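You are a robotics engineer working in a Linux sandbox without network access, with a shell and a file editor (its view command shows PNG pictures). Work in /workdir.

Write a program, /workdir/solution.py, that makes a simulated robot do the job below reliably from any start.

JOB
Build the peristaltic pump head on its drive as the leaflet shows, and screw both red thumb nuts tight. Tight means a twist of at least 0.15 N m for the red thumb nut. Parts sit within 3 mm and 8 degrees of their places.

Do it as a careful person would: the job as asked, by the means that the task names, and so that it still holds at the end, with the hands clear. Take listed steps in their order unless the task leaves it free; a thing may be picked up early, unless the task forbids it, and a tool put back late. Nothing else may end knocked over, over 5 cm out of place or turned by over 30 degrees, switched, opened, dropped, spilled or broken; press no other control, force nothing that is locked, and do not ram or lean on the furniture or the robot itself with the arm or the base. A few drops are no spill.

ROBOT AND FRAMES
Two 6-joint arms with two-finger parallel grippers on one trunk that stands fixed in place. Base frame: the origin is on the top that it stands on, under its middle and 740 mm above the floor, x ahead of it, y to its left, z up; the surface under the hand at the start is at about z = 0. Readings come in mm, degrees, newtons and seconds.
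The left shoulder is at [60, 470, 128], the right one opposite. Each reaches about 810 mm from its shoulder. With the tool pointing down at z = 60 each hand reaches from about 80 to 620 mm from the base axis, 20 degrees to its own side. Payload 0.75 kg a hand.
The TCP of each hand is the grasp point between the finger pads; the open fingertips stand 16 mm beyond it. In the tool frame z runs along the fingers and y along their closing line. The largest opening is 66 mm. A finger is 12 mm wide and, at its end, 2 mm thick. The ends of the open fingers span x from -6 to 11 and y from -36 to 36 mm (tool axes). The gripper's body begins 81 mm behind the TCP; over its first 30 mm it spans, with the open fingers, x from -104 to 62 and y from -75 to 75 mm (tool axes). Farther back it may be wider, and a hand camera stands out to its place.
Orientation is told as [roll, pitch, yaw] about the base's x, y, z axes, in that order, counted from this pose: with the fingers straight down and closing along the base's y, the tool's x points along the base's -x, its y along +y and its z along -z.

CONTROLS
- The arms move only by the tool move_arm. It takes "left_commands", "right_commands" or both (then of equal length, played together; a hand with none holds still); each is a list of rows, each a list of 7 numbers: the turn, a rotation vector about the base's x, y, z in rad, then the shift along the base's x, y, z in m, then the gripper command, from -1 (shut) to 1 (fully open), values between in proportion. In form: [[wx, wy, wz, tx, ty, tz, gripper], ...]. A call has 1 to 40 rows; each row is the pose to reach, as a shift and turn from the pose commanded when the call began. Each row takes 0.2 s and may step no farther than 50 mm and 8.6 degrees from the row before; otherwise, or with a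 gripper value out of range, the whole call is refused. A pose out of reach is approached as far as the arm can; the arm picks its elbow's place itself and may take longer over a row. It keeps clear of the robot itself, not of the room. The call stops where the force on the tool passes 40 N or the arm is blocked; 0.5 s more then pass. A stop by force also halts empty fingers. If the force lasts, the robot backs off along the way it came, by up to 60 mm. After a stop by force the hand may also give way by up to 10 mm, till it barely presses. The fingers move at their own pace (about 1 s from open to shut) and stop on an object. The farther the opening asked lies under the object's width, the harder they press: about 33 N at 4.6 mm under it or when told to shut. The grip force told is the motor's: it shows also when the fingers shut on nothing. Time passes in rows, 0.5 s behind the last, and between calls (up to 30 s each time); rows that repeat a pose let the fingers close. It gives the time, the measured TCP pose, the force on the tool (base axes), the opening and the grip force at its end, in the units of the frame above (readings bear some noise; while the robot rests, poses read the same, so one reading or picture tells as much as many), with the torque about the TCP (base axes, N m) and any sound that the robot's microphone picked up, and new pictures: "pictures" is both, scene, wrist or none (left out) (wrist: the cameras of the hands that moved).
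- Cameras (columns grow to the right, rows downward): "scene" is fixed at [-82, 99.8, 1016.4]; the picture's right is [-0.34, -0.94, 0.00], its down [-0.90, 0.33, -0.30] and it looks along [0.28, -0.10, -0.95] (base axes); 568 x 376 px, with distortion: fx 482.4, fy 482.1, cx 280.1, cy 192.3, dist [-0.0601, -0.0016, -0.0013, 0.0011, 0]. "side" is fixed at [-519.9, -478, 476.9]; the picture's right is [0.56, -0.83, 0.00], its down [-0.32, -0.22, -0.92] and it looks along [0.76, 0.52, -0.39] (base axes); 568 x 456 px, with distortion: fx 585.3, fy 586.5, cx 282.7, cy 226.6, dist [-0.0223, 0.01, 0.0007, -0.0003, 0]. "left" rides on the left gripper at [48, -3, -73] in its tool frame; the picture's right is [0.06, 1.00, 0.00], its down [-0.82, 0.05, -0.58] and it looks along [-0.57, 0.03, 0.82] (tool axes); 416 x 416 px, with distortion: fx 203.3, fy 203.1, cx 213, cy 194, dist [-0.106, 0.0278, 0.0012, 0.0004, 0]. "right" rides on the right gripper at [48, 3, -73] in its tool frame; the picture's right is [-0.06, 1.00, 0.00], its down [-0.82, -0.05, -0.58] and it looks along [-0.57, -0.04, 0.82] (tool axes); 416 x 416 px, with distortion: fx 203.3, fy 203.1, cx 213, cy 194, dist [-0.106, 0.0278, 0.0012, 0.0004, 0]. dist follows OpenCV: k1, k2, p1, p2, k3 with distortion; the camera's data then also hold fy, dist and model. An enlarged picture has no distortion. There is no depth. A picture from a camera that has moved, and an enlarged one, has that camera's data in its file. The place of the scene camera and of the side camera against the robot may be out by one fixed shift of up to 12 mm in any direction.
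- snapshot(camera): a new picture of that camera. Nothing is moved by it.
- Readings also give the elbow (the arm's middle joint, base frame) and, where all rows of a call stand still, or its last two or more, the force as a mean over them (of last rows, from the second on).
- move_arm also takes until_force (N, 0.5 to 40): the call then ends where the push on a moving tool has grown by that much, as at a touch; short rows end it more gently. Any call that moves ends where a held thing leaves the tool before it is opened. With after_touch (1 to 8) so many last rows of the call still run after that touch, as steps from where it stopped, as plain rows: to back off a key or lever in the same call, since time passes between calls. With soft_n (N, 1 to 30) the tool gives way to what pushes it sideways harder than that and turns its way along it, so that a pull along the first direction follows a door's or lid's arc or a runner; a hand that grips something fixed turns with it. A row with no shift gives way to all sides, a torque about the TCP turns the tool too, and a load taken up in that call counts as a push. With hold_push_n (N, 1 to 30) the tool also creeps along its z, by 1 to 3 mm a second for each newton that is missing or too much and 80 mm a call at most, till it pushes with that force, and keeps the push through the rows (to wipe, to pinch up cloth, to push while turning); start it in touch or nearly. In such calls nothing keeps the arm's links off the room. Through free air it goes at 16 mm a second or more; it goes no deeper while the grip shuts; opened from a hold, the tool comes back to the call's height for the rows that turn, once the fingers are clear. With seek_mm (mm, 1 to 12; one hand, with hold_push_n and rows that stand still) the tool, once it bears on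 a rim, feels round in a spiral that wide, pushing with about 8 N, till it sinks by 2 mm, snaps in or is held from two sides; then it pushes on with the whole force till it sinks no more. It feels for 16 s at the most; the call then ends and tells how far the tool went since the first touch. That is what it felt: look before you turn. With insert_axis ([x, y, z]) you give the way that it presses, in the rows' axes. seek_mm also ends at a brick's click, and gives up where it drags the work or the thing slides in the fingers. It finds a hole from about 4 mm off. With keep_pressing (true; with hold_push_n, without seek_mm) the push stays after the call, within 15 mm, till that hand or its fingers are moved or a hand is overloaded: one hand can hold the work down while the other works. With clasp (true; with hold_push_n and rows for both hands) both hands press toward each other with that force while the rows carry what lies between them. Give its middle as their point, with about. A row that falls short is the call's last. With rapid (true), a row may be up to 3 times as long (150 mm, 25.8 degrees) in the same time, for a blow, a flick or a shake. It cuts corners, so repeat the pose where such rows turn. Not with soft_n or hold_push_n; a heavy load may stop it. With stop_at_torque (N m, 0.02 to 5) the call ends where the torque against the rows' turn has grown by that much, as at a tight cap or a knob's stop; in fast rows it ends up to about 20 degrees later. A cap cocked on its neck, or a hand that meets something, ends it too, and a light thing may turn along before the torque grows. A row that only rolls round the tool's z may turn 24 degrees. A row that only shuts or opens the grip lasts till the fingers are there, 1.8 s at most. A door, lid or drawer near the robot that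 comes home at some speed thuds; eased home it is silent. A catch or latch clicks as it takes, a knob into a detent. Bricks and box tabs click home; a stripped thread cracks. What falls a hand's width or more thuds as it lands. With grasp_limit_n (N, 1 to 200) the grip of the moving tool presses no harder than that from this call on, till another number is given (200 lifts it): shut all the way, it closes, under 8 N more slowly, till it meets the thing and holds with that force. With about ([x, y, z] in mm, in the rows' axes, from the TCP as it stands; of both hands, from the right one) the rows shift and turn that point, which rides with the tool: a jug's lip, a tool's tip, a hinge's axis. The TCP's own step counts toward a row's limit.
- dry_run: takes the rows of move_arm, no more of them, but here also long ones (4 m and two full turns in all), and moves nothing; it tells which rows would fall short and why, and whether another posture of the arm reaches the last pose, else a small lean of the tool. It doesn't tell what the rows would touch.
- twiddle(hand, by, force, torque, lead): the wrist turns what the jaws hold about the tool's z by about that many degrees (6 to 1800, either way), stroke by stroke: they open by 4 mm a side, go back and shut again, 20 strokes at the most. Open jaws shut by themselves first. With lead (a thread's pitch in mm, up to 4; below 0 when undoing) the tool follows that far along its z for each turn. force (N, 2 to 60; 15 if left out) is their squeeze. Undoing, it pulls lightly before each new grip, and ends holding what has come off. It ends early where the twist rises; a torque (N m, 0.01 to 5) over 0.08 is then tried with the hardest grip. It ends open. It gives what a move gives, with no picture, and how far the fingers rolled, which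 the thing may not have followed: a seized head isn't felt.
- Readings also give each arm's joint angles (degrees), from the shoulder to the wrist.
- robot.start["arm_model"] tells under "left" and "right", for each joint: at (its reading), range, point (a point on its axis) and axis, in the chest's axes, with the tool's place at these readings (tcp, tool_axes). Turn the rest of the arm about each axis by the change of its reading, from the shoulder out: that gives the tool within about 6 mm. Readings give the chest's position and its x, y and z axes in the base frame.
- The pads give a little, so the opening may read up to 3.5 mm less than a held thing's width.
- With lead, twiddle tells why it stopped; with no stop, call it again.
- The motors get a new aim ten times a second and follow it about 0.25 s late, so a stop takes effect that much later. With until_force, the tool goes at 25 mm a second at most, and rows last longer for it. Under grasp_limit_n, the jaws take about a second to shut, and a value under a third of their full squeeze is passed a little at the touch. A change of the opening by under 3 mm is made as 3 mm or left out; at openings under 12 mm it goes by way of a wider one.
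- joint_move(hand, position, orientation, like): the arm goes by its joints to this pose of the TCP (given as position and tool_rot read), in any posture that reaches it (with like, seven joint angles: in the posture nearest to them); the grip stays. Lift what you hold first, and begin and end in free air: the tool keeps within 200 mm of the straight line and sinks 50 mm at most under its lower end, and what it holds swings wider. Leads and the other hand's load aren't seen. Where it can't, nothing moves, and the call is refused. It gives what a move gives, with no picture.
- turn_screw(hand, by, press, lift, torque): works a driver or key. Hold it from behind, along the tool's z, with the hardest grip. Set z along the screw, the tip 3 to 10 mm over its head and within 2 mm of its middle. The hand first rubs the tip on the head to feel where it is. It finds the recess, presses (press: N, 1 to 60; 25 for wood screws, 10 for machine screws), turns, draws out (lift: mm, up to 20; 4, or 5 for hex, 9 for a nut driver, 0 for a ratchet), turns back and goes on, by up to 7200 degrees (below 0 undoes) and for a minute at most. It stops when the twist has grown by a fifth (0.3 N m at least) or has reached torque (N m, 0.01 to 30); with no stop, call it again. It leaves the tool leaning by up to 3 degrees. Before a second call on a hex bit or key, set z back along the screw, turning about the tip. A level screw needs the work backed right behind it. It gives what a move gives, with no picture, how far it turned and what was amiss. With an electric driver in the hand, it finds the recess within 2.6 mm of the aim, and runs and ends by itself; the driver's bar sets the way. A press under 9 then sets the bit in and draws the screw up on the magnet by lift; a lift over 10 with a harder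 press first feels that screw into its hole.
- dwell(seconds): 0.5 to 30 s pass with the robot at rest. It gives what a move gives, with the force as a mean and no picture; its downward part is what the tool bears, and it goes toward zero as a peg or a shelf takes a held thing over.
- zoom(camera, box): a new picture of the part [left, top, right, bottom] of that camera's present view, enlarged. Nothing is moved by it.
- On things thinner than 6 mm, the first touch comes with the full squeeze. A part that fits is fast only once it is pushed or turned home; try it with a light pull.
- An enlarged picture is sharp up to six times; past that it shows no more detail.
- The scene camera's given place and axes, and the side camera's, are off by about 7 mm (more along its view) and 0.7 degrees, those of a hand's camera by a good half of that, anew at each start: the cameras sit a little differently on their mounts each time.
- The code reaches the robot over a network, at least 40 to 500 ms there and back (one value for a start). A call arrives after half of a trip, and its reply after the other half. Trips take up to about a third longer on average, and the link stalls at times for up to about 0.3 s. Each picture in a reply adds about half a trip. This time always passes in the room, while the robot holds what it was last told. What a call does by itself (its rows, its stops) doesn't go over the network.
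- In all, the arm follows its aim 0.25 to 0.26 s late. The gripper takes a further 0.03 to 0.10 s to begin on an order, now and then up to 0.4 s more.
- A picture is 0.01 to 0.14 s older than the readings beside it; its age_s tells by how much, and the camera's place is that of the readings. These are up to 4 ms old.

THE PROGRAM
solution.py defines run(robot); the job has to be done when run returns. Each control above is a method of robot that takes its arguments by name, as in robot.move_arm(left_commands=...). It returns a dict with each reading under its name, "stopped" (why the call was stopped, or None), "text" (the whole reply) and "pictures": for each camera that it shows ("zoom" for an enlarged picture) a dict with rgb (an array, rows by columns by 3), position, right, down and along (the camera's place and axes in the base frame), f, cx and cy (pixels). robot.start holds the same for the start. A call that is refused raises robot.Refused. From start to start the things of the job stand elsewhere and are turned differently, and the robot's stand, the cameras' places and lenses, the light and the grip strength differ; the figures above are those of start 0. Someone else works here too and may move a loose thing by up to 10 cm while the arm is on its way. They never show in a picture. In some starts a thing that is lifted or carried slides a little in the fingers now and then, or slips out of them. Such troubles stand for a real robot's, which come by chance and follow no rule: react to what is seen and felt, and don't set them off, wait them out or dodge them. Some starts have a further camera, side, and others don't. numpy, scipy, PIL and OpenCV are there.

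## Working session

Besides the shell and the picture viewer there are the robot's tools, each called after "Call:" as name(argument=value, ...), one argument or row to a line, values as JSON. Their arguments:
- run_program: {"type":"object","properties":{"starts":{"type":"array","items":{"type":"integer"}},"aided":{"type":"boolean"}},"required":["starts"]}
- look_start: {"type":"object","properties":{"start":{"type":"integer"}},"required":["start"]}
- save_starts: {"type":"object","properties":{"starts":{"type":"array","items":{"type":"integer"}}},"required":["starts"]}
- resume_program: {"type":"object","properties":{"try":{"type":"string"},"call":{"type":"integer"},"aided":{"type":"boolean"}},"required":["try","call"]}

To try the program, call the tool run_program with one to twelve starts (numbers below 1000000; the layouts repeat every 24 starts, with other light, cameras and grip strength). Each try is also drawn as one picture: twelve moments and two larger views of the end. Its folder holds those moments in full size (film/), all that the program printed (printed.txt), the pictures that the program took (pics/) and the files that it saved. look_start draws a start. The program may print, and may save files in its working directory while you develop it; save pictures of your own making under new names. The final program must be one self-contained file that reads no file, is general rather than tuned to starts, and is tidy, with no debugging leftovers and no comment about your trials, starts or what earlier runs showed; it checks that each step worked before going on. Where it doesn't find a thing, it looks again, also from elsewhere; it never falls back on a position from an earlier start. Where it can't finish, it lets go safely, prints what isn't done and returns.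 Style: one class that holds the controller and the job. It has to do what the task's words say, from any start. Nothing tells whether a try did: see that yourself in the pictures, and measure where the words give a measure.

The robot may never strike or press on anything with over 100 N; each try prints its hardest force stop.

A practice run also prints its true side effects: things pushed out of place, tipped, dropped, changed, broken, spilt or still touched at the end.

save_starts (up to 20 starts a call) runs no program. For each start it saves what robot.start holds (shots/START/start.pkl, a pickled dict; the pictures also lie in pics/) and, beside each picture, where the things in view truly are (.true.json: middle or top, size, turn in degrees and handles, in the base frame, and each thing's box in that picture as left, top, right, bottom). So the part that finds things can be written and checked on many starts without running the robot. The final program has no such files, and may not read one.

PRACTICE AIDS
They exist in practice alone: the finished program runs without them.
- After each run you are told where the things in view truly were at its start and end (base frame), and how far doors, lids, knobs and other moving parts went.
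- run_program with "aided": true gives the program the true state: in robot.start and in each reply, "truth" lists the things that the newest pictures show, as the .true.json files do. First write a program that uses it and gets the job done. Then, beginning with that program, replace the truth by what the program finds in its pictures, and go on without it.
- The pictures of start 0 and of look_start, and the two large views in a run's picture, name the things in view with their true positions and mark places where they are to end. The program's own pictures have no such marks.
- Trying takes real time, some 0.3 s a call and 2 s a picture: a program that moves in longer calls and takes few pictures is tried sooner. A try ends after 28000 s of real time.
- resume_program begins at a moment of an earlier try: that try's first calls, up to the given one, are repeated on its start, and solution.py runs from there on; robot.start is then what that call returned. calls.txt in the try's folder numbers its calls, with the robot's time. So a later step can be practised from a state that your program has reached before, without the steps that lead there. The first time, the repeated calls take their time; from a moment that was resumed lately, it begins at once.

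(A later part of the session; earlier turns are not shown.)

```bash
cd /workdir && cat src/e_planning.py
```

```text
# ---------------------------------------------------------------- planning grips and routes

def grip_table(point, depth, across, width, play, yaws, leans, cost=0.0):
    """Ways to hold a part: this point of it lies between the pads, depth above the fingertips."""
    grips = []
    for lean in leans:
        for yaw in yaws:
            rot = about_z(yaw) @ turn([0.0, np.radians(lean), 0.0]) @ DOWN
            grips.append(SimpleNamespace(
                tool=frame(rot, point - rot @ [across, 0.0, FINGERTIP - depth]), yaw=yaw, lean=lean,
                style=(width, depth, lean), width=width, opening=min(FULL_OPENING, width + 2 * play),
                square=not lean and across < 1, cost=cost + (min(abs(lean), 50) / 15) ** 1.5))
    return grips


ALL_ROUND, LEANS = range(0, 360, 15), (0, 15, -15, 30, -30, 45, -45)
SLIGHT_LEANS = (4, -4, 7, -7)
GRIPS = {
    "rotor": (grip_table((0, 0, 20), 7, 2.0, 21.0, 6, range(45, 360, 90), [0])
              + grip_table((0, 0, 3), 2, 2.5, 58.0, 4, ALL_ROUND, (*LEANS, 60, -60), 4.0)),
    "roller": (grip_table((0, 0, 12), 7, 2.5, 16.0, 6, ALL_ROUND, LEANS)
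               + grip_table((0, 0, 13), 6, 2.5, 16.0, 5, ALL_ROUND, SLIGHT_LEANS, 4.0)
               + grip_table((0, 0, 12), 6, 6.0, 16.0, 5, ALL_ROUND, LEANS[:5], 3.0)
               + grip_table((0, 0, 9.5), 1.0, 3.0, 16.0, 6, ALL_ROUND, (45, -45), 2.0)
               + grip_table((0, 0, 9.5), 4.0, 3.0, 16.0, 6, (0, 180), (90, -90))),
    "plate": grip_table((0, 0, 5), 4, 2.5, 58.0, 4, ALL_ROUND, LEANS[:5]),
    "cassette": grip_table((0, 62, 16), 9, 2.5, 24.0, 7, (90, 270), LEANS[:5]),
    "nut": (grip_table((0, 0, 9.5), 6, 0.5, 20.4, 6, ALL_ROUND, LEANS)
            + grip_table((0, 0, 10.5), 5, 1.5, 20.4, 5, ALL_ROUND, SLIGHT_LEANS, 4.0)
            + grip_table((0, 0, 9.5), 5, 6.0, 20.4, 5, ALL_ROUND, LEANS, 3.0)
            + grip_table((0, 0, 9.0), 2.0, 3.0, 20.4, 6, ALL_ROUND, (45, -45), 2.0)
            + grip_table((0, 0, 6.5), 2.0, 3.0, 20.4, 6, ALL_ROUND, (135, -135))
            + grip_table((0, 0, 9.0), 5.0, 3.0, 20.4, 6, (0, 180), (90, -90))),
}
SYMMETRY = {"rotor": 90, "roller": 15, "plate": 90, "cassette": 360, "nut": 15}
STANDOFF, WIDE_BERTH, TRAVEL_HEIGHT = 45.0, 22.0, 190.0


def backed_off(tool, length):
    return tool @ frame(None, (0, 0, -length))


def raised(pose, height):
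    return frame(pose[:3, :3], pose[:3, 3] + height * UP)


def room(arm, tool, opening, things, load=None, floor=0.0):
    """How far (mm) the hand, what it holds and the forearm stay from the table and the things."""
    hand, stand = hand_shape(round(opening)), posture(arm, tool)
    points = [carry(tool, hand.skin), np.linspace(stand.elbow, stand.wrist, 12)]
    needs = [hand.room, np.full(12, 40.0)]
    if load:
        points.append(carry(tool @ load.in_tool, load.shape.skin))
        needs.append(np.zeros(len(load.shape.skin)))
    points, needs = np.vstack(points), np.concatenate(needs)
    least = min(WIDE_BERTH + 20, (points[:, 2] - floor - needs).min())
    for thing in things:
        near = ((points - middle_of(thing)) ** 2).sum(1) < (thing.shape.radius + thing.doubt + least + needs) ** 2
        if near.any():
            apart = distance(thing.shape.solids, carry(inverse(thing.pose), points[near]))
            least = min(least, (apart - needs[near]).min() - thing.doubt)
    return least


def hold_cost(arm, part, pose, tool, opening, things, putting=False):
    """What speaks against taking a part that lies at a pose, or against putting it there."""
    if tool[2, 2] > -0.45:
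        return np.inf
    stations = [raised(tool, 1.4 * way) if putting else backed_off(tool, way) for way in (0, STANDOFF / 3, STANDOFF)]
    cost = max(strain(arm, station) for station in stations)
    if cost == np.inf or any(np.linalg.norm(gap(tool, bar) * [1, 1, 1, 60, 60, 60]) < 12 for bar in part.barred):
        return np.inf
    floor = lowest(part.shape, pose)
    least = min(room(arm, station, opening, things, floor=floor if floor < 4 else 0.0) for station in stations)
    if least < (0.5 if putting else -2.0):
        return np.inf
    cost += 12 / (least + 0.5) if least > 0.5 else 30 - 8 * least
    return cost + max(0.0, 6 - room(arm, tool, opening, [arm.guard], floor=-50)) / 1.5


def best_put(arm, part, in_tool, opening, places, things):
    """The cost and pose of the easiest way to put a held part at one of some places, and that place."""
    grip = inverse(in_tool)
    poses = [(place @ frame(about_z(spin)), place) for place in places for spin in range(0, 360, SYMMETRY[part.kind])]
    options = [(hold_cost(arm, part, pose, pose @ grip, opening, things, True), pose, place) for pose, place in poses]
    return min([(np.inf, None, None), *options], key=lambda option: option[0])


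def best_transfer(arms, part, places, things, square=False):
    """The best way in which one hand can take a part and put it at one of some places; None if there is none."""
    styles, best = {}, SimpleNamespace(cost=np.inf)
    for grip in GRIPS[part.kind]:
        if grip.square or not square:
            styles.setdefault((grip.style, grip.yaw % SYMMETRY[part.kind]), []).append(grip)
    for grips in sorted(styles.values(), key=lambda grips: grips[0].cost):
        for arm in arms if grips[0].cost < best.cost else []:
            cost, grip = min(((grip.cost + hold_cost(arm, part, part.pose, part.pose @ grip.tool, grip.opening, things),
                               grip) for grip in grips), key=lambda pair: pair[0])
            if cost < best.cost:
                cost += best_put(arm, part, inverse(grip.tool), grip.opening, places, things)[0]
                if cost < best.cost:
                    best = SimpleNamespace(arm=arm, grip=grip, cost=cost)
    return best if best.cost < np.inf else None


def sweep(arm, opening, things):
    """The least and the greatest roll (degrees) through which the wrist can turn freely where it is."""
    ends, needed = [], min(10.0, room(arm, true_pose(arm), opening, things) - 1)
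    for step in (-10, 10):
        roll = roll_of(arm)
        while (roll + step) / step < 16 and room(arm, true_pose(arm, rolled(arm, arm.joints, roll + step)), opening, things) > needed:
            roll += step
        ends.append(roll)
    return ends


def free_spots(table, radius, arms, things):
    """Bare and roomy places on the table: some that both hands reach, and some for each hand alone."""
    bare = cv2.distanceTransform((table > 0.4).astype(np.uint8), cv2.DIST_L2, 5)[::3, ::3] * CELL
    points = np.pad(GROUND[::3, ::3][bare > radius + 6], ((0, 0), (0, 1)))
    low, high = (np.min([distance(thing.shape.solids, carry(inverse(thing.pose), points + height * UP)) - thing.doubt
                         for thing in things if height < thing.shape.middle[2] * 2], axis=0) for height in (3, 60))
    roomy, spots = np.minimum(low - radius, 40) + 0.4 * np.minimum(high, 130) - 0.03 * np.abs(points[:, 1]), []
    for group, count, easy in ((arms, 8, 530), (arms[:1], 11, 380), (arms[1:], 14, 380)):
        reach = np.max([np.linalg.norm((points - arm.shoulder)[:, :2], axis=1) for arm in group], axis=0)
        for index in np.argsort(np.maximum(reach - easy, 0) - roomy):
            if len(spots) == count:
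                break
            if low[index] > radius + 12 and all(np.linalg.norm(points[index] - spot) > 35 for spot in spots):
                spots.append(points[index])
    return spots


def lying_at(shape, rot, spot):
    """The pose of a thing that rests on the table with its middle over a spot."""
    return frame(rot, spot - rot @ shape.middle * [1, 1, 0] - lowest(shape, frame(rot)) * UP)


def open_ground(arm):
    return np.array([220.0, 200.0 * arm.side])


def within_reach(arm, position, yaw):
    """Easy poses with the fingers down, as near as may be to the one asked for."""
    easy = np.append(open_ground(arm), position[2])
    for share in np.linspace(0, 1, 21):
        for change in (0, 30, -30, 60, -60, 90, -90, 135, -135, 180):
            pose = tool_pose(position + share * (easy - position), yaw + change)
            if strain(arm, pose) < 3:
                yield pose


def route(arm, goal, opening, things):
    """A path to a pose that gives everything a wide berth, except as it begins and ends; None if there is none."""
    start, chance, things = true_pose(arm), np.random.default_rng(0), [*things, arm.guard]
    ends = [(pose[:3, 3], room(arm, pose, opening, things, arm.load)) for pose in (start, goal)]
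    if room(arm, goal, opening, things[:-1], arm.load) < -1:
        return None

    def leg(first, last):
        least = np.inf
        for pose in glide(arm, first, last, 12.0):
            free = room(arm, pose, opening, things, arm.load)
            need = min([berth] + [at_end - 1.5 + 0.15 * np.linalg.norm(pose[:3, 3] - end) for end, at_end in ends])
            if free < need or (strain(arm, pose) == np.inf and np.linalg.norm(pose[:3, 3] - ends[0][0]) > 30):
                return None
            least = min(least, free)
        return glide(arm, first, last, float(np.clip(1.2 * least, 12, 36)))

    def onward(pose, scatter):
        """A stop higher up, or at random one that lies aside and toward the arm's open ground."""
        rise, inward, upright = scatter * chance.random(3)
        stop = raised(pose, max(TRAVEL_HEIGHT - pose[2, 3], 0.0) * (1 - rise))
        stop[:2, 3] += inward ** 2 * (open_ground(arm) - stop[:2, 3])
        return nudged(stop, scatter * chance.normal(size=6) * [35, 35, 15, 0.1, 0.1, 0.3]
                      + np.append(np.zeros(3), upright * swing_between(pose[:3, 2], -UP)))

    def shortest(stops):
        if len(stops) < 2:
            return []
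        return next(poses + shortest(stops[i:]) for i in range(len(stops) - 1, 0, -1)
                    for poses in [leg(stops[0], stops[i]) or (i == 1 and glide(arm, *stops[:2], 12.0))] if poses)

    trees = [[start]], [[goal]]       # rows of stops that lead away from either end
    for attempt in range(800):
        berth = WIDE_BERTH if attempt < 300 else WIDE_BERTH / 2
        tree, other = trees[attempt % 2], trees[1 - attempt % 2]
        branch = tree[chance.integers(len(tree))]
        branch = branch + [onward(branch[-1], min(attempt // 2 / 12, 1.0))]
        if leg(*branch[-2:]):
            tree.append(branch)
            for link in other[:-3:-1]:
                if leg(branch[-1], link[-1]):
                    return shortest(link + branch[::-1] if attempt % 2 else branch + link[::-1])
    return None
```

```bash
cd /workdir && sed -n 1,360p src/m_control.py
```

```text
# ---------------------------------------------------------------- the controller and the job

ORDER = ["rotor", "roller", "roller", "roller", "roller", "plate", "cassette", "nut", "nut"]
# Where each part goes: rollers and plate on the rotor, the others on the drive.
SEATS = {"rotor": [(0, 0, COLLAR)], "roller": [(*pin, ROTOR_DISC) for pin in PINS], "plate": [(0, 0, ROTOR_HUB)],
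         "cassette": [(0, 0, DECK)], "nut": [(0, 0, COLLAR + ROTOR_HUB + 8), (*STUD, DECK + 26)]}
# The heights above its seat at which a part meets the pins or the shaft that it goes on, and its holes.
ENTRIES = {"rotor": (46.5, 23.0), "roller": (26.0,), "plate": (21.0, 6.5), "cassette": (36.5, 14.0)}
HOLES = {"plate": PINS, "cassette": (STUD, *DOWELS)}
# Where a hand goes to look the table over: x, y to its own side, and the way that its camera faces.
LOOKOUTS = [(130, 280, -90), (170, 70, -90), (240, 100, 0), (200, 0, -45), (230, 260, 0), (120, 180, 170),
            (200, 150, 90), (60, 200, -130), (330, 330, 20), (0, 260, 150)]
PITCH = 1.0                       # of the threads (mm)
TIGHT = 0.15                      # the least twist of a tight nut (N m)


def holes_of(part):
    """Where the mouths of a held part's holes are, in the tool's frame."""
    return carry(part.in_tool, [(*hole, 0.0) for hole in HOLES.get(part.kind, [(0, 0)])])


def entry_of(kind, seat):
    """The height above its seat at which a part first meets what it goes on."""
    return (STUD_TOP if seat[1, 3] else SHAFT_TOP) - seat[2, 3] if kind == "nut" else ENTRIES[kind][0]


def is_tight(twists):
    """Whether a nut that has borne these twists is tight: the nearer they are to the least, the more it takes."""
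    return any(np.sum(np.greater(twists, TIGHT + margin)) >= count for margin, count in ((0.07, 2), (0.025, 5), (0.01, 10)))


class PumpBuilder:
    def __init__(self, robot):
        self.robot = robot
        self.arms = [new_arm(name, robot.start) for name in ("right", "left")]
        self.mast = new_thing("mast", np.eye(4), 15.0)
        self.feet = [new_thing("arm foot", arm.guard.pose, 3.0) for arm in self.arms]
        self.drive = new_thing("drive", np.eye(4))
        self.things, self.mounted, self.last_seen = [self.mast, *self.feet], [], {}
        self.table = None           # a map of where the table is bare
        self.at_work = None         # the arm that isn't parked
        self.released = None        # a part that has left the hand and hasn't been looked for since
        self.phantoms = []          # places at which a part was looked for in vain
        self.barred = []            # poses of a tool that have come to nothing since a part was last taken
        self.done, self.bumps = 0, 0

    def others(self, *spared):
        return [thing for thing in self.things if not any(thing is one for one in spared)]

    def loose(self, *kinds):
        return [thing for thing in self.things if thing.loose and thing.kind in kinds]

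    def wanted(self, colour):
        return [kind for kind in COLOUR if COLOUR[kind] == colour and kind in ORDER[self.done:]]

    def note(self, kind, pose):
        part = new_thing(kind, pose, 5.0, True)
        part.barred = self.barred
        part.strikes = 2 * sum(np.linalg.norm(middle_of(part) - place) < 20 for place in self.phantoms)
        self.things.append(part)

    def forget(self, part):
        self.things, self.last_seen[part.kind] = self.others(part), middle_of(part)

    def screens(self, *spared):
        return [(thing.shape, thing.pose, min(thing.doubt, 4.0) + 0.4) for thing in self.others(*spared)
                if thing.kind != "rest"]

    # -------- moving

    def heard(self, reply):
        for arm in self.arms:
            take_readings(arm, reply)
        return reply

    def steer(self, arm, stations, opening=None, hold=1, **options):
        """Take the joints through stations, the last of which is held for some rows more; tell why it stopped."""
        if opening is not None:
            arm.asked = opening
        poses, aim, resting = commands(arm, stations)
        poses += poses[-1:] * hold
        stopped = None
        while len(poses) > 1 and not stopped:
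            rows, poses = rows_of(poses[:37], arm.asked), poses[36:]
            stopped = self.heard(self.robot.move_arm(**{arm.name + "_commands": rows}, **options))["stopped"]
        most = give(arm, arm.joints)[1] + 0.005
        arm.lead = np.zeros(6) if stopped else np.clip(aim - 0.3 * resting - 0.7 * arm.joints, -most, most)
        if arm.load and not arm.asked and arm.opening < arm.load.width - 5:
            self.released = self.let_go(arm, 10.0)
            raise RuntimeError("the %s has slipped out of the hand" % self.released.kind)
        return stopped

    def slide(self, arm, goal, pace=10.0, **options):
        return self.steer(arm, joints_along(arm, glide(arm, true_pose(arm), goal, pace)), **options)

    def set_jaws(self, arm, opening):
        self.steer(arm, [arm.joints], opening, hold=0)

    def settle(self, arm, goal, slack, points=((0.0, 0.0, FINGERTIP),)):
        """Edge up to a pose till some points of the tool are within slack (mm) of their places, sideways."""
        for _ in range(6):
            now = true_pose(arm)
            shifts, spin = carry(goal, points) - carry(now, points), gap(now, goal)[3:]
            if np.linalg.norm(shifts[:, :2], axis=1).max() < slack and abs(shifts[0, 2]) < 2 and np.linalg.norm(spin) < 0.016:
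                break
            if np.abs(shifts).max() > 5 or np.linalg.norm(spin) > 0.04:
                stopped = self.slide(arm, goal, 8.0)
            else:
                stopped = self.steer(arm, [trimmed(arm, np.concatenate([shifts.mean(0), spin]), np.mean(points, axis=0))])
            if stopped or (arm.force[2] > 16 and true_pose(arm)[2, 3] > goal[2, 3] + 1):
                break

    def press_on(self, arm, goal, force):
        """Move gently to a pose, unless something is in the way; tell by how much the hand stays above it."""
        above = true_pose(arm)[2, 3] - goal[2, 3]
        for _ in range(4):
            before, stopped = above, self.slide(arm, goal, 4.0, until_force=force)
            above = true_pose(arm)[2, 3] - goal[2, 3]
            if above < 1.2 or (stopped and before - above < 1.0):
                break
        return above

    def roll(self, arm, degrees, sink=0.0, **options):
        """Turn the wrist to a roll, after sinking a little if that is asked."""
        joints = trimmed(arm, np.array([0, 0, -sink, 0, 0, 0]), np.zeros(3))
        return self.steer(arm, [joints] * bool(sink) + [rolled(arm, joints, degrees)], hold=0, **options)

    def may_go(self, arm, poses):
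        """Whether the robot would follow these poses, which it doesn't where it might meet itself."""
        rows = rows_of(commands(arm, joints_along(arm, poses))[0], arm.asked)
        return not any(key.endswith("fall short") for key in self.robot.dry_run(**{arm.name + "_commands": rows}))

    def travel(self, arm, goal, opening=None):
        """Go to a pose through the open, once the other arm is out of the way."""
        if self.at_work and self.at_work is not arm:
            self.park(self.at_work)
        self.at_work = arm
        opening = arm.asked if arm.load or opening is None else opening
        path = route(arm, goal, max(opening, arm.opening), self.things)
        if path is None:
            raise RuntimeError("no free way for the %s hand" % arm.name)
        if self.steer(arm, joints_along(arm, path), opening, hold=2):
            self.bumps += 1
            raise (RuntimeError if self.bumps < 4 else LookupError)("the %s hand was stopped on its way" % arm.name)

    def approach(self, arm, tool, stop, opening=None):
        """Travel to a stop short of a pose at which to take or put a part; bar that pose if the hand doesn't get there."""
        self.barred.append(tool)
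        self.travel(arm, stop, opening)
        self.barred.pop()

    def park(self, arm):
        self.travel(arm, tool_pose([200, 360 * arm.side, 300], -45 * arm.side), FULL_OPENING)
        self.at_work = None

    def go_over(self, arm, point, height, yaw):
        """Go, fingers down, to the free place nearest to the one above a point."""
        for pose in within_reach(arm, np.array([point[0], point[1], height], float), yaw):
            if room(arm, pose, FULL_OPENING, [*self.things, arm.guard], arm.load) > WIDE_BERTH:
                return self.travel(arm, pose, FULL_OPENING)
        raise RuntimeError("no free place to look from")

    def face(self, point, height):
        """Bring the nearer hand's camera to bear on a point, and give that arm."""
        arm = min(self.arms, key=lambda arm: np.linalg.norm(arm.shoulder - point))
        outward = unit((point - arm.shoulder) * [1, 1, 0])
        self.go_over(arm, point - 0.3 * height * outward, point[2] + height, np.degrees(np.arctan2(outward[1], outward[0])))
        return arm

    # -------- looking

    def seen_by(self, arm, picture):
        view = view_of(picture)
        view.arm, view.joints, view.opening = arm, arm.joints, arm.opening
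        placed(view)
        if arm.load:
            view.screens.append((arm.load.shape, view.tool @ arm.load.in_tool, 1.0))
        return view

    def look(self, arm):
        return self.seen_by(arm, self.robot.snapshot(camera=arm.name)["pictures"][arm.name])

    def zoom(self, arm, point, radius):
        """An enlarged picture of what lies within a radius of a point."""
        lens, size = arm.lens, arm.lens.rgb.shape[0]
        lens.pose = true_pose(arm) @ arm.mount
        ring = project(lens, point + radius * np.vstack([lens.pose[:3, :2].T, -lens.pose[:3, :2].T]))
        half = float(np.clip(np.ptp(ring, axis=0).max() / 2, size / 12, size / 2))
        x, y = np.clip((ring.min(0) + ring.max(0)) / 2, half, size - half).tolist()
        reply = self.robot.zoom(camera=arm.name, box=[x - half, y - half, x + half, y + half])
        return self.seen_by(arm, reply["pictures"]["zoom"])

    def place_camera(self, arm):
        """Find out how the camera sits on the hand; tell whether that worked."""
        mount = camera_mount(arm, self.zoom(arm, carry(true_pose(arm), [0, 0, 8]), 50))
        if mount is not None:
            arm.mount = mount
        return mount is not None

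    def sight_drive(self, arm, wide):
        """A sighting of the drive, if the arm's wide view shows its collar or what sits on that."""
        colour, height = ("blue", COLLAR + ROTOR_PIN / 2) if self.mounted else ("brass", COLLAR)
        for pixel in blobs(wide, colour, DECK)[:3]:
            fit = fit_drive(self.drive.kind, wide, pixel, height)
            if fit.share > LIKELY:
                view = self.zoom(arm, carry(fit.pose, [0, 14, DECK]), 105)
                fit = fit_shape(self.drive.shape, fit.pose, view, (3, 2, 1, 0.6), (3, 3, 4, 3, 3, 3))
                if fit.share > LIKELY:
                    return sighting(view, fit)
        return None

    def survey(self):
        """Look the table over with both hands, and learn from the drive how the arms differ from their readings."""
        for arm in self.arms:
            self.park(arm)
        views, sightings = [], []
        for arm in self.arms:
            known, found = False, None
            for number, (x, y, yaw) in enumerate(LOOKOUTS):
                if number >= 2 and found:
                    break
                self.go_over(arm, (x, y * arm.side), 300, yaw * arm.side)
                known = known or self.place_camera(arm)
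                views.append(self.look(arm))
                if number == 0:
                    arm.table = table_colour(views[-1])
                elif known:
                    found = self.sight_drive(arm, views[-1])
            if not found:
                raise RuntimeError("the %s hand doesn't find the drive" % arm.name)
            sightings.append(found)
            self.things = [*self.others(self.drive), self.drive]
            self.drive.pose = calibrate(self.arms, sightings)
            for height, yaw in ((215, -10), (190, -150)):
                self.go_over(arm, middle_of(self.drive), height, yaw * arm.side)
                view = self.zoom(arm, carry(self.drive.pose, [0, 14, DECK]), 105)
                fit = fit_near(self.drive.shape, self.drive.pose, view, (16, 8, 4, 2, 1, 0.6), (12, 12, 8, 4, 4, 5))
                if fit.share > LIKELY:
                    sightings.append(sighting(view, fit))
                    self.drive.pose = calibrate(self.arms, sightings)
        self.map_table([placed(view) for view in views])

    def map_table(self, views):
        for view in views:
            self.refresh(self.mast, view, 6.0)
        for arm in self.arms:
            arm.guard.pose[:2, 3] = arm.shoulder[:2] + arm.errors[6:8]
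        self.table = chart(views, "table", 0.0, self.screens())
        for kind, stencil, radius, least in (("leaflet", leaflet_stencil, 290, LIKELY), ("rest", rest_stencil, 112, SURE)):
            agreement, pose = best_match(self.table, stencil, radius)
            if agreement > least:
                self.things.append(new_thing(kind, pose, 10.0 if kind == "leaflet" else 6.0))
        self.take_stock(views)

    def refresh(self, thing, view, doubt):
        """Bring the place of a thing up to date, if a wide view shows it near where it was."""
        reach = thing.doubt + 6
        fit = fit_shape(thing.shape, thing.pose, view, (reach, reach / 2, 2.6, 2.0), (reach, reach, 1.5, 0.3, 0.3, 3),
                        self.screens(thing))
        if fit.share > LIKELY and fit.count > 20:
            thing.pose, thing.doubt = fit.pose, doubt
        elif thing.kind in COLOUR and filled(view, thing.kind, thing.pose, "table") > 0.75:
            self.forget(thing)

    def take_stock(self, views):
        """Note the loose parts that these views show and that aren't known yet."""
        held = [arm.load for arm in self.arms if arm.load]
        if not any(thing.kind == "cassette" for thing in self.things + self.mounted + held):
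            agreement, pose = best_match(chart(views, "dark", 24.0, self.screens()), cassette_stencil, 100)
            if agreement > LIKELY:
                self.note("cassette", pose)
        for colour in filter(self.wanted, ("blue", "red", "light")):
            patches = [(rays(view, [pixel])[0, 2], view, pixel) for view in views for pixel in blobs(view, colour)]
            for _, view, pixel in sorted(patches, key=lambda patch: patch[0]):
                place, screens = on_level(view, [pixel], PATCHES[colour][0]), self.screens(*self.loose(*COLOUR))
                twins = [thing for thing in self.things if COLOUR.get(thing.kind) == colour
                         and np.linalg.norm(middle_of(thing) - place) < thing.shape.radius + 2 * thing.doubt]
                if not twins and not screened(place, view.pose[:3, 3], screens + view.screens[2:])[0]:
                    fit = recognise(view, self.wanted(colour), pixel, screens)
                    if fit:
                        self.note(fit.kind, fit.pose)

    def review(self, arm, point, *spared):
        """Bring what lies round a point up to date."""
        view = self.look(arm)
        for thing in self.others(*spared, *self.mounted):
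            if thing.shape.edges and thing is not self.drive \
                    and distance(thing.shape.solids, carry(inverse(thing.pose), point)) < 70:
                self.refresh(thing, view, 1.5)
        self.take_stock([view])

    def examine(self, arm, part):
        """Look at a loose part from close by and bring its pose up to date; forget it if it isn't there."""
        view = self.zoom(arm, middle_of(part), part.shape.radius + 14 + 3 * part.doubt)
        screens = [(thing.shape, thing.pose, 0.5) for thing in self.others(part) if not thing.loose]
        upright = tilt_of(part.pose) < 5
        guess = frame(about_z(yaw_of(part.pose)), part.pose[:3, 3]) if upright else part.pose
        spread = (8, 8, 4, 1.5, 1.5, 8) if upright else (8, 8, 4, 6, 6, 8)
        spins = (0, 6, -6) if part.kind == "cassette" else (0,)
        guesses = [frame(None, shift) @ guess @ frame(about_z(spin)) for shift in (2 + part.doubt) * AROUND for spin in spins]
        fit = best_fit(part.kind, guesses, view, 5 + 0.6 * part.doubt, spread, screens)
        kinds = self.wanted(COLOUR.get(part.kind))
        if kinds and not (upright and fit.share > (SURE if len(kinds) == 1 else 0.88) and filled(view, part.kind, fit.pose) > 0.6):
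            near = [pixel for pixel in blobs(view, COLOUR[part.kind])
                    if np.linalg.norm(on_level(view, [pixel], middle_of(part)[2]) - middle_of(part)) < 35]
            other = recognise(view, kinds, near[0], screens) if near else None
            if other and other.merit > merit(fit):
                fit, part.kind, part.shape = other, other.kind, SHAPES[other.kind]
        if fit.share < LIKELY:
            self.phantoms.append(middle_of(part))
            self.forget(part)
            return False
        part.pose, part.doubt = likewise(part, fit.pose), 0.0
        return True

    def find(self, kind):
        """The likeliest loose part of a kind; if none is known, the hands go looking for one."""
        def known():
            return [part for part in self.loose(kind) if part.strikes < 6]

        if not known() and kind in self.last_seen:
            self.take_stock([self.look(self.face(self.last_seen.pop(kind) * [1, 1, 0], 240))])
        for part in self.loose(*self.wanted(COLOUR.get(kind))):
            if not known() and part.doubt:
                self.examine(self.face(middle_of(part), 90), part)
        for lookouts, height in ((LOOKOUTS[:2], 300), (LOOKOUTS[2:], 240)):
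            for arm in sorted(self.arms, key=lambda arm: arm is not self.at_work):
                for x, y, yaw in lookouts:
                    if not known():
                        self.go_over(arm, (x, y * arm.side), height, yaw * arm.side)
                        self.take_stock([self.look(arm)])
        if not known():
            raise LookupError("no %s is to be seen that a hand can take" % kind)
        return min(known(), key=lambda part: (part.strikes // 2, part.pose[2, 3] < DECK / 2, tilt_of(part.pose) > 45))

    def check_load(self, arm):
        """See how the held part sits in the fingers."""
        part = arm.load
        view = self.zoom(arm, carry(true_pose(arm) @ part.in_tool, part.shape.middle), part.shape.radius + 10)
        view.pose, view.screens = arm.mount, [(finger, np.eye(4), margin) for finger, _, margin in view.screens[:2]]
        fit = fit_held(part, view)
        if fit.share > LIKELY:
            part.in_tool = fit.pose

    def move_drive(self, pose):
        shift = pose @ inverse(self.drive.pose)
        for thing in [self.drive, *self.mounted]:
            thing.pose = shift @ thing.pose

    def check_base(self, arm, base):
        """See where the drive, with all that is on it, is from here; and the rotor, if that is the base."""
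        view = self.zoom(arm, carry(self.drive.pose, [0, 14, DECK]), 90)
        fit = fit_near(self.drive.shape, self.drive.pose, view, (5, 2.5, 1, 0.6), (3, 3, 1.5, 0.6, 0.6, 2),
                       self.screens(self.drive))
        if fit.share < 0.42:
            arm = self.face(self.drive.pose[:3, 3], 270)
            seen = self.sight_drive(arm, self.look(arm))
            if seen:
                self.move_drive(true_pose(arm) @ seen.in_tool)
            raise RuntimeError("the drive had to be looked for anew")
```

```bash
cd /workdir && sed -n 360,700p src/m_control.py
```

```text
            raise RuntimeError("the drive had to be looked for anew")
        self.move_drive(fit.pose)
        if base is not self.drive:
            fit = fit_shape(base.shape, base.pose, self.zoom(arm, middle_of(base), 42), (2, 1, 0.6),
                            (1, 1, 0.5, 0.5, 0.5, 2), self.screens(base))
            if fit.share > LIKELY and fit.count > 60:
                base.pose = fit.pose

    # -------- handling parts

    def stages(self, part, seats):
        """Lists of places on the table to set a part down at on its way to one of the seats, the best first."""
        things, places = self.others(part), []
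        spots = free_spots(self.table, part.shape.radius, self.arms, things)
        for spot in spots:
            for yaw in range(0, SYMMETRY[part.kind], 30):
                place = lying_at(part.shape, about_z(yaw), spot)
                onward = best_transfer(self.arms, new_thing(part.kind, place), seats, things, part.kind == "nut")
                if onward:
                    places.append((onward.cost, place))
        cheapest = min([cost for cost, _ in places], default=0.0)
        yield [place for cost, place in places if cost < cheapest + 4]
        yield [place for cost, place in places if cost >= cheapest + 4]
        if part.kind in ("roller", "nut") and tilt_of(part.pose) > 45:
            sideways = [(lying_at(part.shape, about_z(yaw) @ turn([0, -np.pi / 2, 0]), spot), frame(None, spot))
                        for spot in spots[7:] for yaw in range(0, 360, 30)]
            yield [place for place, upright in sideways
                   if best_transfer(self.arms, new_thing(part.kind, place), [upright], things)]

    def way_for(self, part, seats):
        """The best way to take a part: straight to one of the seats, or else by way of the table."""
        direct = best_transfer(self.arms, part, seats, self.others(part), part.kind == "nut")
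        if not direct or direct.cost > 14:
            for places in self.stages(part, seats):
                way = best_transfer(self.arms, part, places, self.others(part))
                if way:
                    return way
        return direct

    def fetch(self, kind, seats):
        """Take one step toward having a part of this kind in a hand."""
        part = self.find(kind)
        way = self.way_for(part, seats) if not part.doubt or tilt_of(part.pose) < 5 else None
        if way:
            self.take(part, way)
        elif part.doubt:
            arm = self.face(middle_of(part), 90)
            if self.examine(arm, part):
                self.review(arm, middle_of(part), part)
        else:
            part.strikes += 3
            if kind == "roller" and tilt_of(part.pose) > 45:
                part.pose = likewise(part, upended(part.shape, part.pose))

    def take(self, part, way):
        """Pick a part up, unless a close look shows that it has to be done otherwise."""
        arm, grip = way.arm, way.grip
        expected, kind = part.pose @ grip.tool, part.kind
        self.approach(arm, expected, backed_off(expected, STANDOFF), grip.opening)
        found = self.examine(arm, part)
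        if not found:
            self.barred.append(expected)
        self.review(arm, middle_of(part), part)
        tool = part.pose @ grip.tool
        change = gap(expected, tool)
        if not found or part.kind != kind or np.linalg.norm(change[:3]) > 18 or np.linalg.norm(change[3:]) > 0.25 \
                or hold_cost(arm, part, part.pose, tool, grip.opening, self.others(part)) > max(way.cost, 14):
            return
        if not self.may_go(arm, [backed_off(tool, length) for length in (24, 12, 0, -2)]):
            self.barred.append(tool)
            return
        self.settle(arm, backed_off(tool, 24), 1.0)
        if self.press_on(arm, tool, 14) < 2.5:
            self.settle(arm, tool, 1.5)
            in_tool = inverse(true_pose(arm)) @ part.pose
            self.set_jaws(arm, 0.0)
            if abs(arm.opening + 1.5 - grip.width) < 3:
                in_tool[1, 3] -= carry(in_tool @ grip.tool, [0, 0, 10])[1]
                part.in_tool, part.width, part.opening = in_tool, grip.width, grip.opening
                self.barred.clear()
                arm.load, part.arm, self.things = part, arm, self.others(part)
                self.slide(arm, raised(tool, STANDOFF if lowest(part.shape, part.pose) > DECK else 30))
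                self.check_load(arm)
                return
            self.set_jaws(arm, grip.opening)
        self.barred.append(tool)
        part.doubt, part.strikes = 3.0, part.strikes + 1
        self.slide(arm, backed_off(tool, STANDOFF))

    def let_go(self, arm, lift=STANDOFF):
        part, arm.load = arm.load, None
        part.pose, part.doubt = true_pose(arm) @ part.in_tool, 2.0
        self.things.append(part)
        self.set_jaws(arm, part.opening)
        self.slide(arm, raised(true_pose(arm), lift), hold=2)
        return part

    def set_down(self, arm, choices):
        """Put the held part on the table, at a place from the first of some lists that has one within reach."""
        part = arm.load
        poses = (best_put(arm, part, part.in_tool, part.opening, places, self.things)[1] for places in choices)
        pose = next((pose for pose in poses if pose is not None), None)
        if pose is None:
            raise RuntimeError("no place to set the %s down" % part.kind)
        goal = pose @ inverse(part.in_tool)
        self.approach(arm, goal, raised(goal, STANDOFF))
        self.check_load(arm)
        goal = pose @ inverse(part.in_tool)
        self.settle(arm, raised(goal, 12), 2.0)
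        if self.press_on(arm, raised(goal, -12), 10) > 22:
            self.barred.append(goal)
            self.slide(arm, raised(goal, STANDOFF))
        else:
            self.let_go(arm)

    def anywhere(self, part):
        return [lying_at(part.shape, about_z(yaw), spot) for yaw in range(0, SYMMETRY[part.kind], 30)
                for spot in free_spots(self.table, part.shape.radius, self.arms, self.things)]

    def line_up(self, arm, base, seat, height):
        """Hold the part at a height above its seat on the base, by sight; give the tool's pose for the seat."""
        part, goal = arm.load, None
        for _ in range(3):
            self.check_load(arm)
            self.check_base(arm, base)
            spin, step = yaw_of(inverse(base.pose @ seat) @ true_pose(arm) @ part.in_tool), SYMMETRY[part.kind]
            last = goal
            goal = base.pose @ seat @ frame(about_z(spin if step < 90 else spin - wrap(spin, step))) @ inverse(part.in_tool)
            self.settle(arm, raised(goal, height), 0.6, holes_of(part))
            if last is not None and np.abs(carry(goal, holes_of(part)) - carry(last, holes_of(part))).max() < 1.0:
                break
        return goal

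    def insert(self, arm, goal):
        """Lower the held part over its pins, lining it up before each entry; tell whether it went home."""
        entries = ENTRIES[arm.load.kind]
        for entry, following in zip(entries, [*entries[1:], -4.0]):
            self.settle(arm, raised(goal, entry + 3), 0.7, holes_of(arm.load))
            for height in (entry - 6, following + 3):
                if self.press_on(arm, raised(goal, height), 18) > 3.0:
                    return False
        return True

    def seated(self, arm, part, seat, entry):
        """See where a part has come to rest after it was let go; tell whether that is its seat, or a nut's thread."""
        view = self.zoom(arm, carry(seat, part.shape.middle), part.shape.radius + 14)
        step, spin = SYMMETRY[part.kind], yaw_of(inverse(seat) @ part.pose)
        seat, screens = seat @ frame(about_z(spin - wrap(spin, step))), self.screens(part)
        fit = max((fit_shape(part.shape, raised(seat, height), view, (3, 2, 1, 0.6), (2, 2, 3, 2, 2, 3), screens)
                   for height in np.arange(0, entry + 6, 5)), key=merit)
        if fit.share < LIKELY:
            return False
        part.pose, part.doubt = fit.pose, 0.0
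        miss = gap(seat, fit.pose)
        aside, above, tipped = (3.5, entry + 2.0, 0.15) if part.kind == "nut" and entry else (2.0, 2.0, 0.06)
        return np.linalg.norm(miss[:2]) < aside and miss[2] < above and np.linalg.norm(miss[3:5]) < tipped

    def start_nut(self, arm, goal, entry):
        """Set the held nut on its thread and give it a first turn; tell whether it went on."""
        self.settle(arm, raised(goal, entry + 3), 0.6, holes_of(arm.load))
        if self.press_on(arm, raised(goal, entry - 6), 12) > 3.5:
            return False
        self.roll(arm, sweep(arm, arm.opening, self.others(self.drive, *self.mounted))[1], 1.0, stop_at_torque=0.2)
        return True

    def mount(self, arm, base, seats):
        """Put the held part on one of the seats, or else on the table."""
        part, places = arm.load, [base.pose @ seat for seat in seats]
        cost, pose, place = best_put(arm, part, part.in_tool, part.opening, places, self.things)
        if cost < 14 and (part.kind != "nut" or (tilt_of(part.in_tool) > 174 and abs(part.in_tool[0, 3]) < 3.5)):
            seat = next(seat for seat, one in zip(seats, places) if one is place)
            goal, entry = pose @ inverse(part.in_tool), entry_of(part.kind, seat)
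            self.approach(arm, goal, raised(goal, entry + 14))
            for _ in range(4):
                goal = self.line_up(arm, base, seat, entry + 4)
                if self.start_nut(arm, goal, entry) if part.kind == "nut" else self.insert(arm, goal):
                    self.released = self.let_go(arm, 12.0 if part.kind == "nut" else STANDOFF)
                    return
                self.slide(arm, raised(goal, entry + 8), 6.0)
        self.set_down(arm, chain(self.stages(part, places), [self.anywhere(part)]))

    def inspect(self, arm, part, base, seats):
        """Tell whether the part that has left the hand is on one of the seats, looking from elsewhere if need be."""
        def aside(seat):
            return np.linalg.norm((base.pose @ seat - part.pose)[:2, 3])

        part.seat = min(seats, key=aside)
        for attempt in range(3 if aside(part.seat) < 25 else 0):
            if attempt == 2:
                self.go_over(arm, part.pose[:3, 3], SHAFT_TOP + 60, heading_of(true_pose(arm)) + 60)
            if attempt:
                self.check_base(arm, base)
            if self.seated(arm, part, base.pose @ part.seat, entry_of(part.kind, part.seat)):
                return True
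        if part.doubt:
            self.forget(part)
        return False

    def accept(self, part):
        """Count a part as a piece of the drive from now on."""
        part.loose = False
        self.mounted.append(part)
        if "drive with " + part.kind in SHAPES:
            self.things, self.drive.kind = self.others(*self.mounted), "drive with " + part.kind
            self.drive.shape = SHAPES[self.drive.kind]

    def fit_part(self, kind):
        """Fit one part of a kind, starting over after each setback."""
        base = self.mounted[0] if kind in ("roller", "plate") else self.drive
        taken = [tuple(part.seat[:3, 3]) for part in self.mounted if part.kind == kind]
        seats = [frame(None, offset) for offset in SEATS[kind] if offset not in taken]
        for _ in range(40):
            try:
                if self.released:
                    part = self.released
                    on_seat, self.released = self.inspect(self.at_work, part, base, seats), None
                    if on_seat:
                        return self.accept(part)
                elif self.at_work and self.at_work.load:
                    self.mount(self.at_work, base, seats)
                else:
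                    self.fetch(kind, [base.pose @ seat for seat in seats])
            except RuntimeError as setback:
                print(setback)
        raise LookupError("the %s doesn't go on" % kind)

    # -------- tightening the nuts

    def grip_nut(self, arm, nut, roll):
        """Turn the open hand back to a roll of its wrist, and take the nut anew where it is seen."""
        self.roll(arm, roll, -2.0, stop_at_torque=0.5)
        fit = fit_shape(nut.shape, nut.pose, self.zoom(arm, middle_of(nut), 26), (4, 2, 1, 0.6), (2, 2, 1, 0.5, 0.5, 3))
        if fit.share < LIKELY:
            raise RuntimeError("the nut isn't made out on its thread")
        nut.pose = frame(None, fit.pose[:3, 3])
        tool = tool_pose(nut.pose[:3, 3] + (FINGERTIP + 4.5) * UP, heading_of(true_pose(arm)))
        self.settle(arm, tool @ frame(None, (-1.2, 0, 0)), 0.9)
        self.set_jaws(arm, 0.0)
        if abs(arm.opening + 1.5 - nut.width) > 3:
            raise RuntimeError("the fingers have missed the nut")

    def stroke(self, arm, nut, last, level):
        """Turn the gripped nut on, by small steps near the level of its seat, till it is tight or the pads slip.

        Give the twists with which it has resisted.
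        """
        resisted, step, width, anchor = [], 10.0, arm.opening, true_pose(arm)
        while roll_of(arm) < last - 4 and len(resisted) < 9 and not is_tight(resisted):
            start, long = roll_of(arm), step > 40
            if long:
                self.roll(arm, min(start + step, last), 1.0, stop_at_torque=0.2)
            else:
                self.roll(arm, min(start + step, last))
            nut.pose[2, 3] = max(nut.pose[2, 3] - PITCH * (roll_of(arm) - start) / 360, level)
            twist = arm.twist - np.median(nut.idle)
            strayed = arm.opening < width - 1.1 or (not long and np.linalg.norm(gap(anchor, true_pose(arm))[:2]) > 2.4)
            if resisted or strayed or twist > 0.085:
                resisted.append(twist)
                step = 6.0
                if strayed or twist < 0.65 * max(resisted):
                    break
            else:
                nut.idle.append(arm.twist)
                step, anchor = max(22.0, 360 * (nut.pose[2, 3] - level - 1.0) / PITCH), true_pose(arm)
        return resisted

    def run_down(self, arm, nut, level):
        """Screw a nut down stroke by stroke till it resists; give the twists with which it does."""
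        low, high = sweep(arm, nut.opening, self.others(self.drive, *self.mounted))
        for _ in range(4 + int(15 * 360 / max(high - low, 40))):
            self.grip_nut(arm, nut, low)
            resisted = self.stroke(arm, nut, high, level)
            self.set_jaws(arm, nut.opening)
            if resisted:
                return resisted
        raise RuntimeError("the nut turns without getting tight")

    def tighten(self, nut):
        """Screw a nut that sits on its thread tight, and see that it is down on its seat."""
        arm, twists, nut.idle = nut.arm, [], [0.04]
        for _ in range(14):
            try:
                self.slide(arm, raised(true_pose(arm), max(0.0, nut.pose[2, 3] + 40 - true_pose(arm)[2, 3])))
                self.travel(arm, next(within_reach(arm, nut.pose[:3, 3] + 42 * UP, heading_of(true_pose(arm)))), nut.opening)
                self.check_base(arm, self.drive)
                if is_tight(twists) and self.seated(arm, nut, self.drive.pose @ nut.seat, 0.0):
                    return
                twists += self.run_down(arm, nut, carry(self.drive.pose, nut.seat[:3, 3])[2])
            except RuntimeError as setback:
                print(setback)
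                if arm.opening > nut.width / 2:
                    self.set_jaws(arm, nut.opening)
        raise LookupError("a nut isn't known to be tight on its seat")

    # -------- the job

    def build(self):
        if self.table is None:
            self.survey()
        while self.done < len(ORDER):
            self.fit_part(ORDER[self.done])
            if ORDER[self.done] == "nut":
                self.tighten(self.mounted[-1])
            self.done += 1
            self.things = self.others(*self.loose(*set(ORDER) - set(ORDER[self.done:])))

    def withdraw(self, arm):
        """Put down what the hand still holds, and take it away from the work."""
        if arm.load:
            self.set_down(arm, [self.anywhere(arm.load)])
        if not arm.load:
            self.park(arm)

    def work(self):
        setbacks = (LookupError, RuntimeError, self.robot.Refused)
        try:
            self.build()
        except setbacks as trouble:
            print("Gave up: %s. Not done: %s." % (trouble, ", ".join(ORDER[self.done:])))
        for _ in range(3):
            try:
                if self.at_work:
                    self.withdraw(self.at_work)
            except setbacks as trouble:
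                print(trouble)


def run(robot):
    PumpBuilder(robot).work()
```

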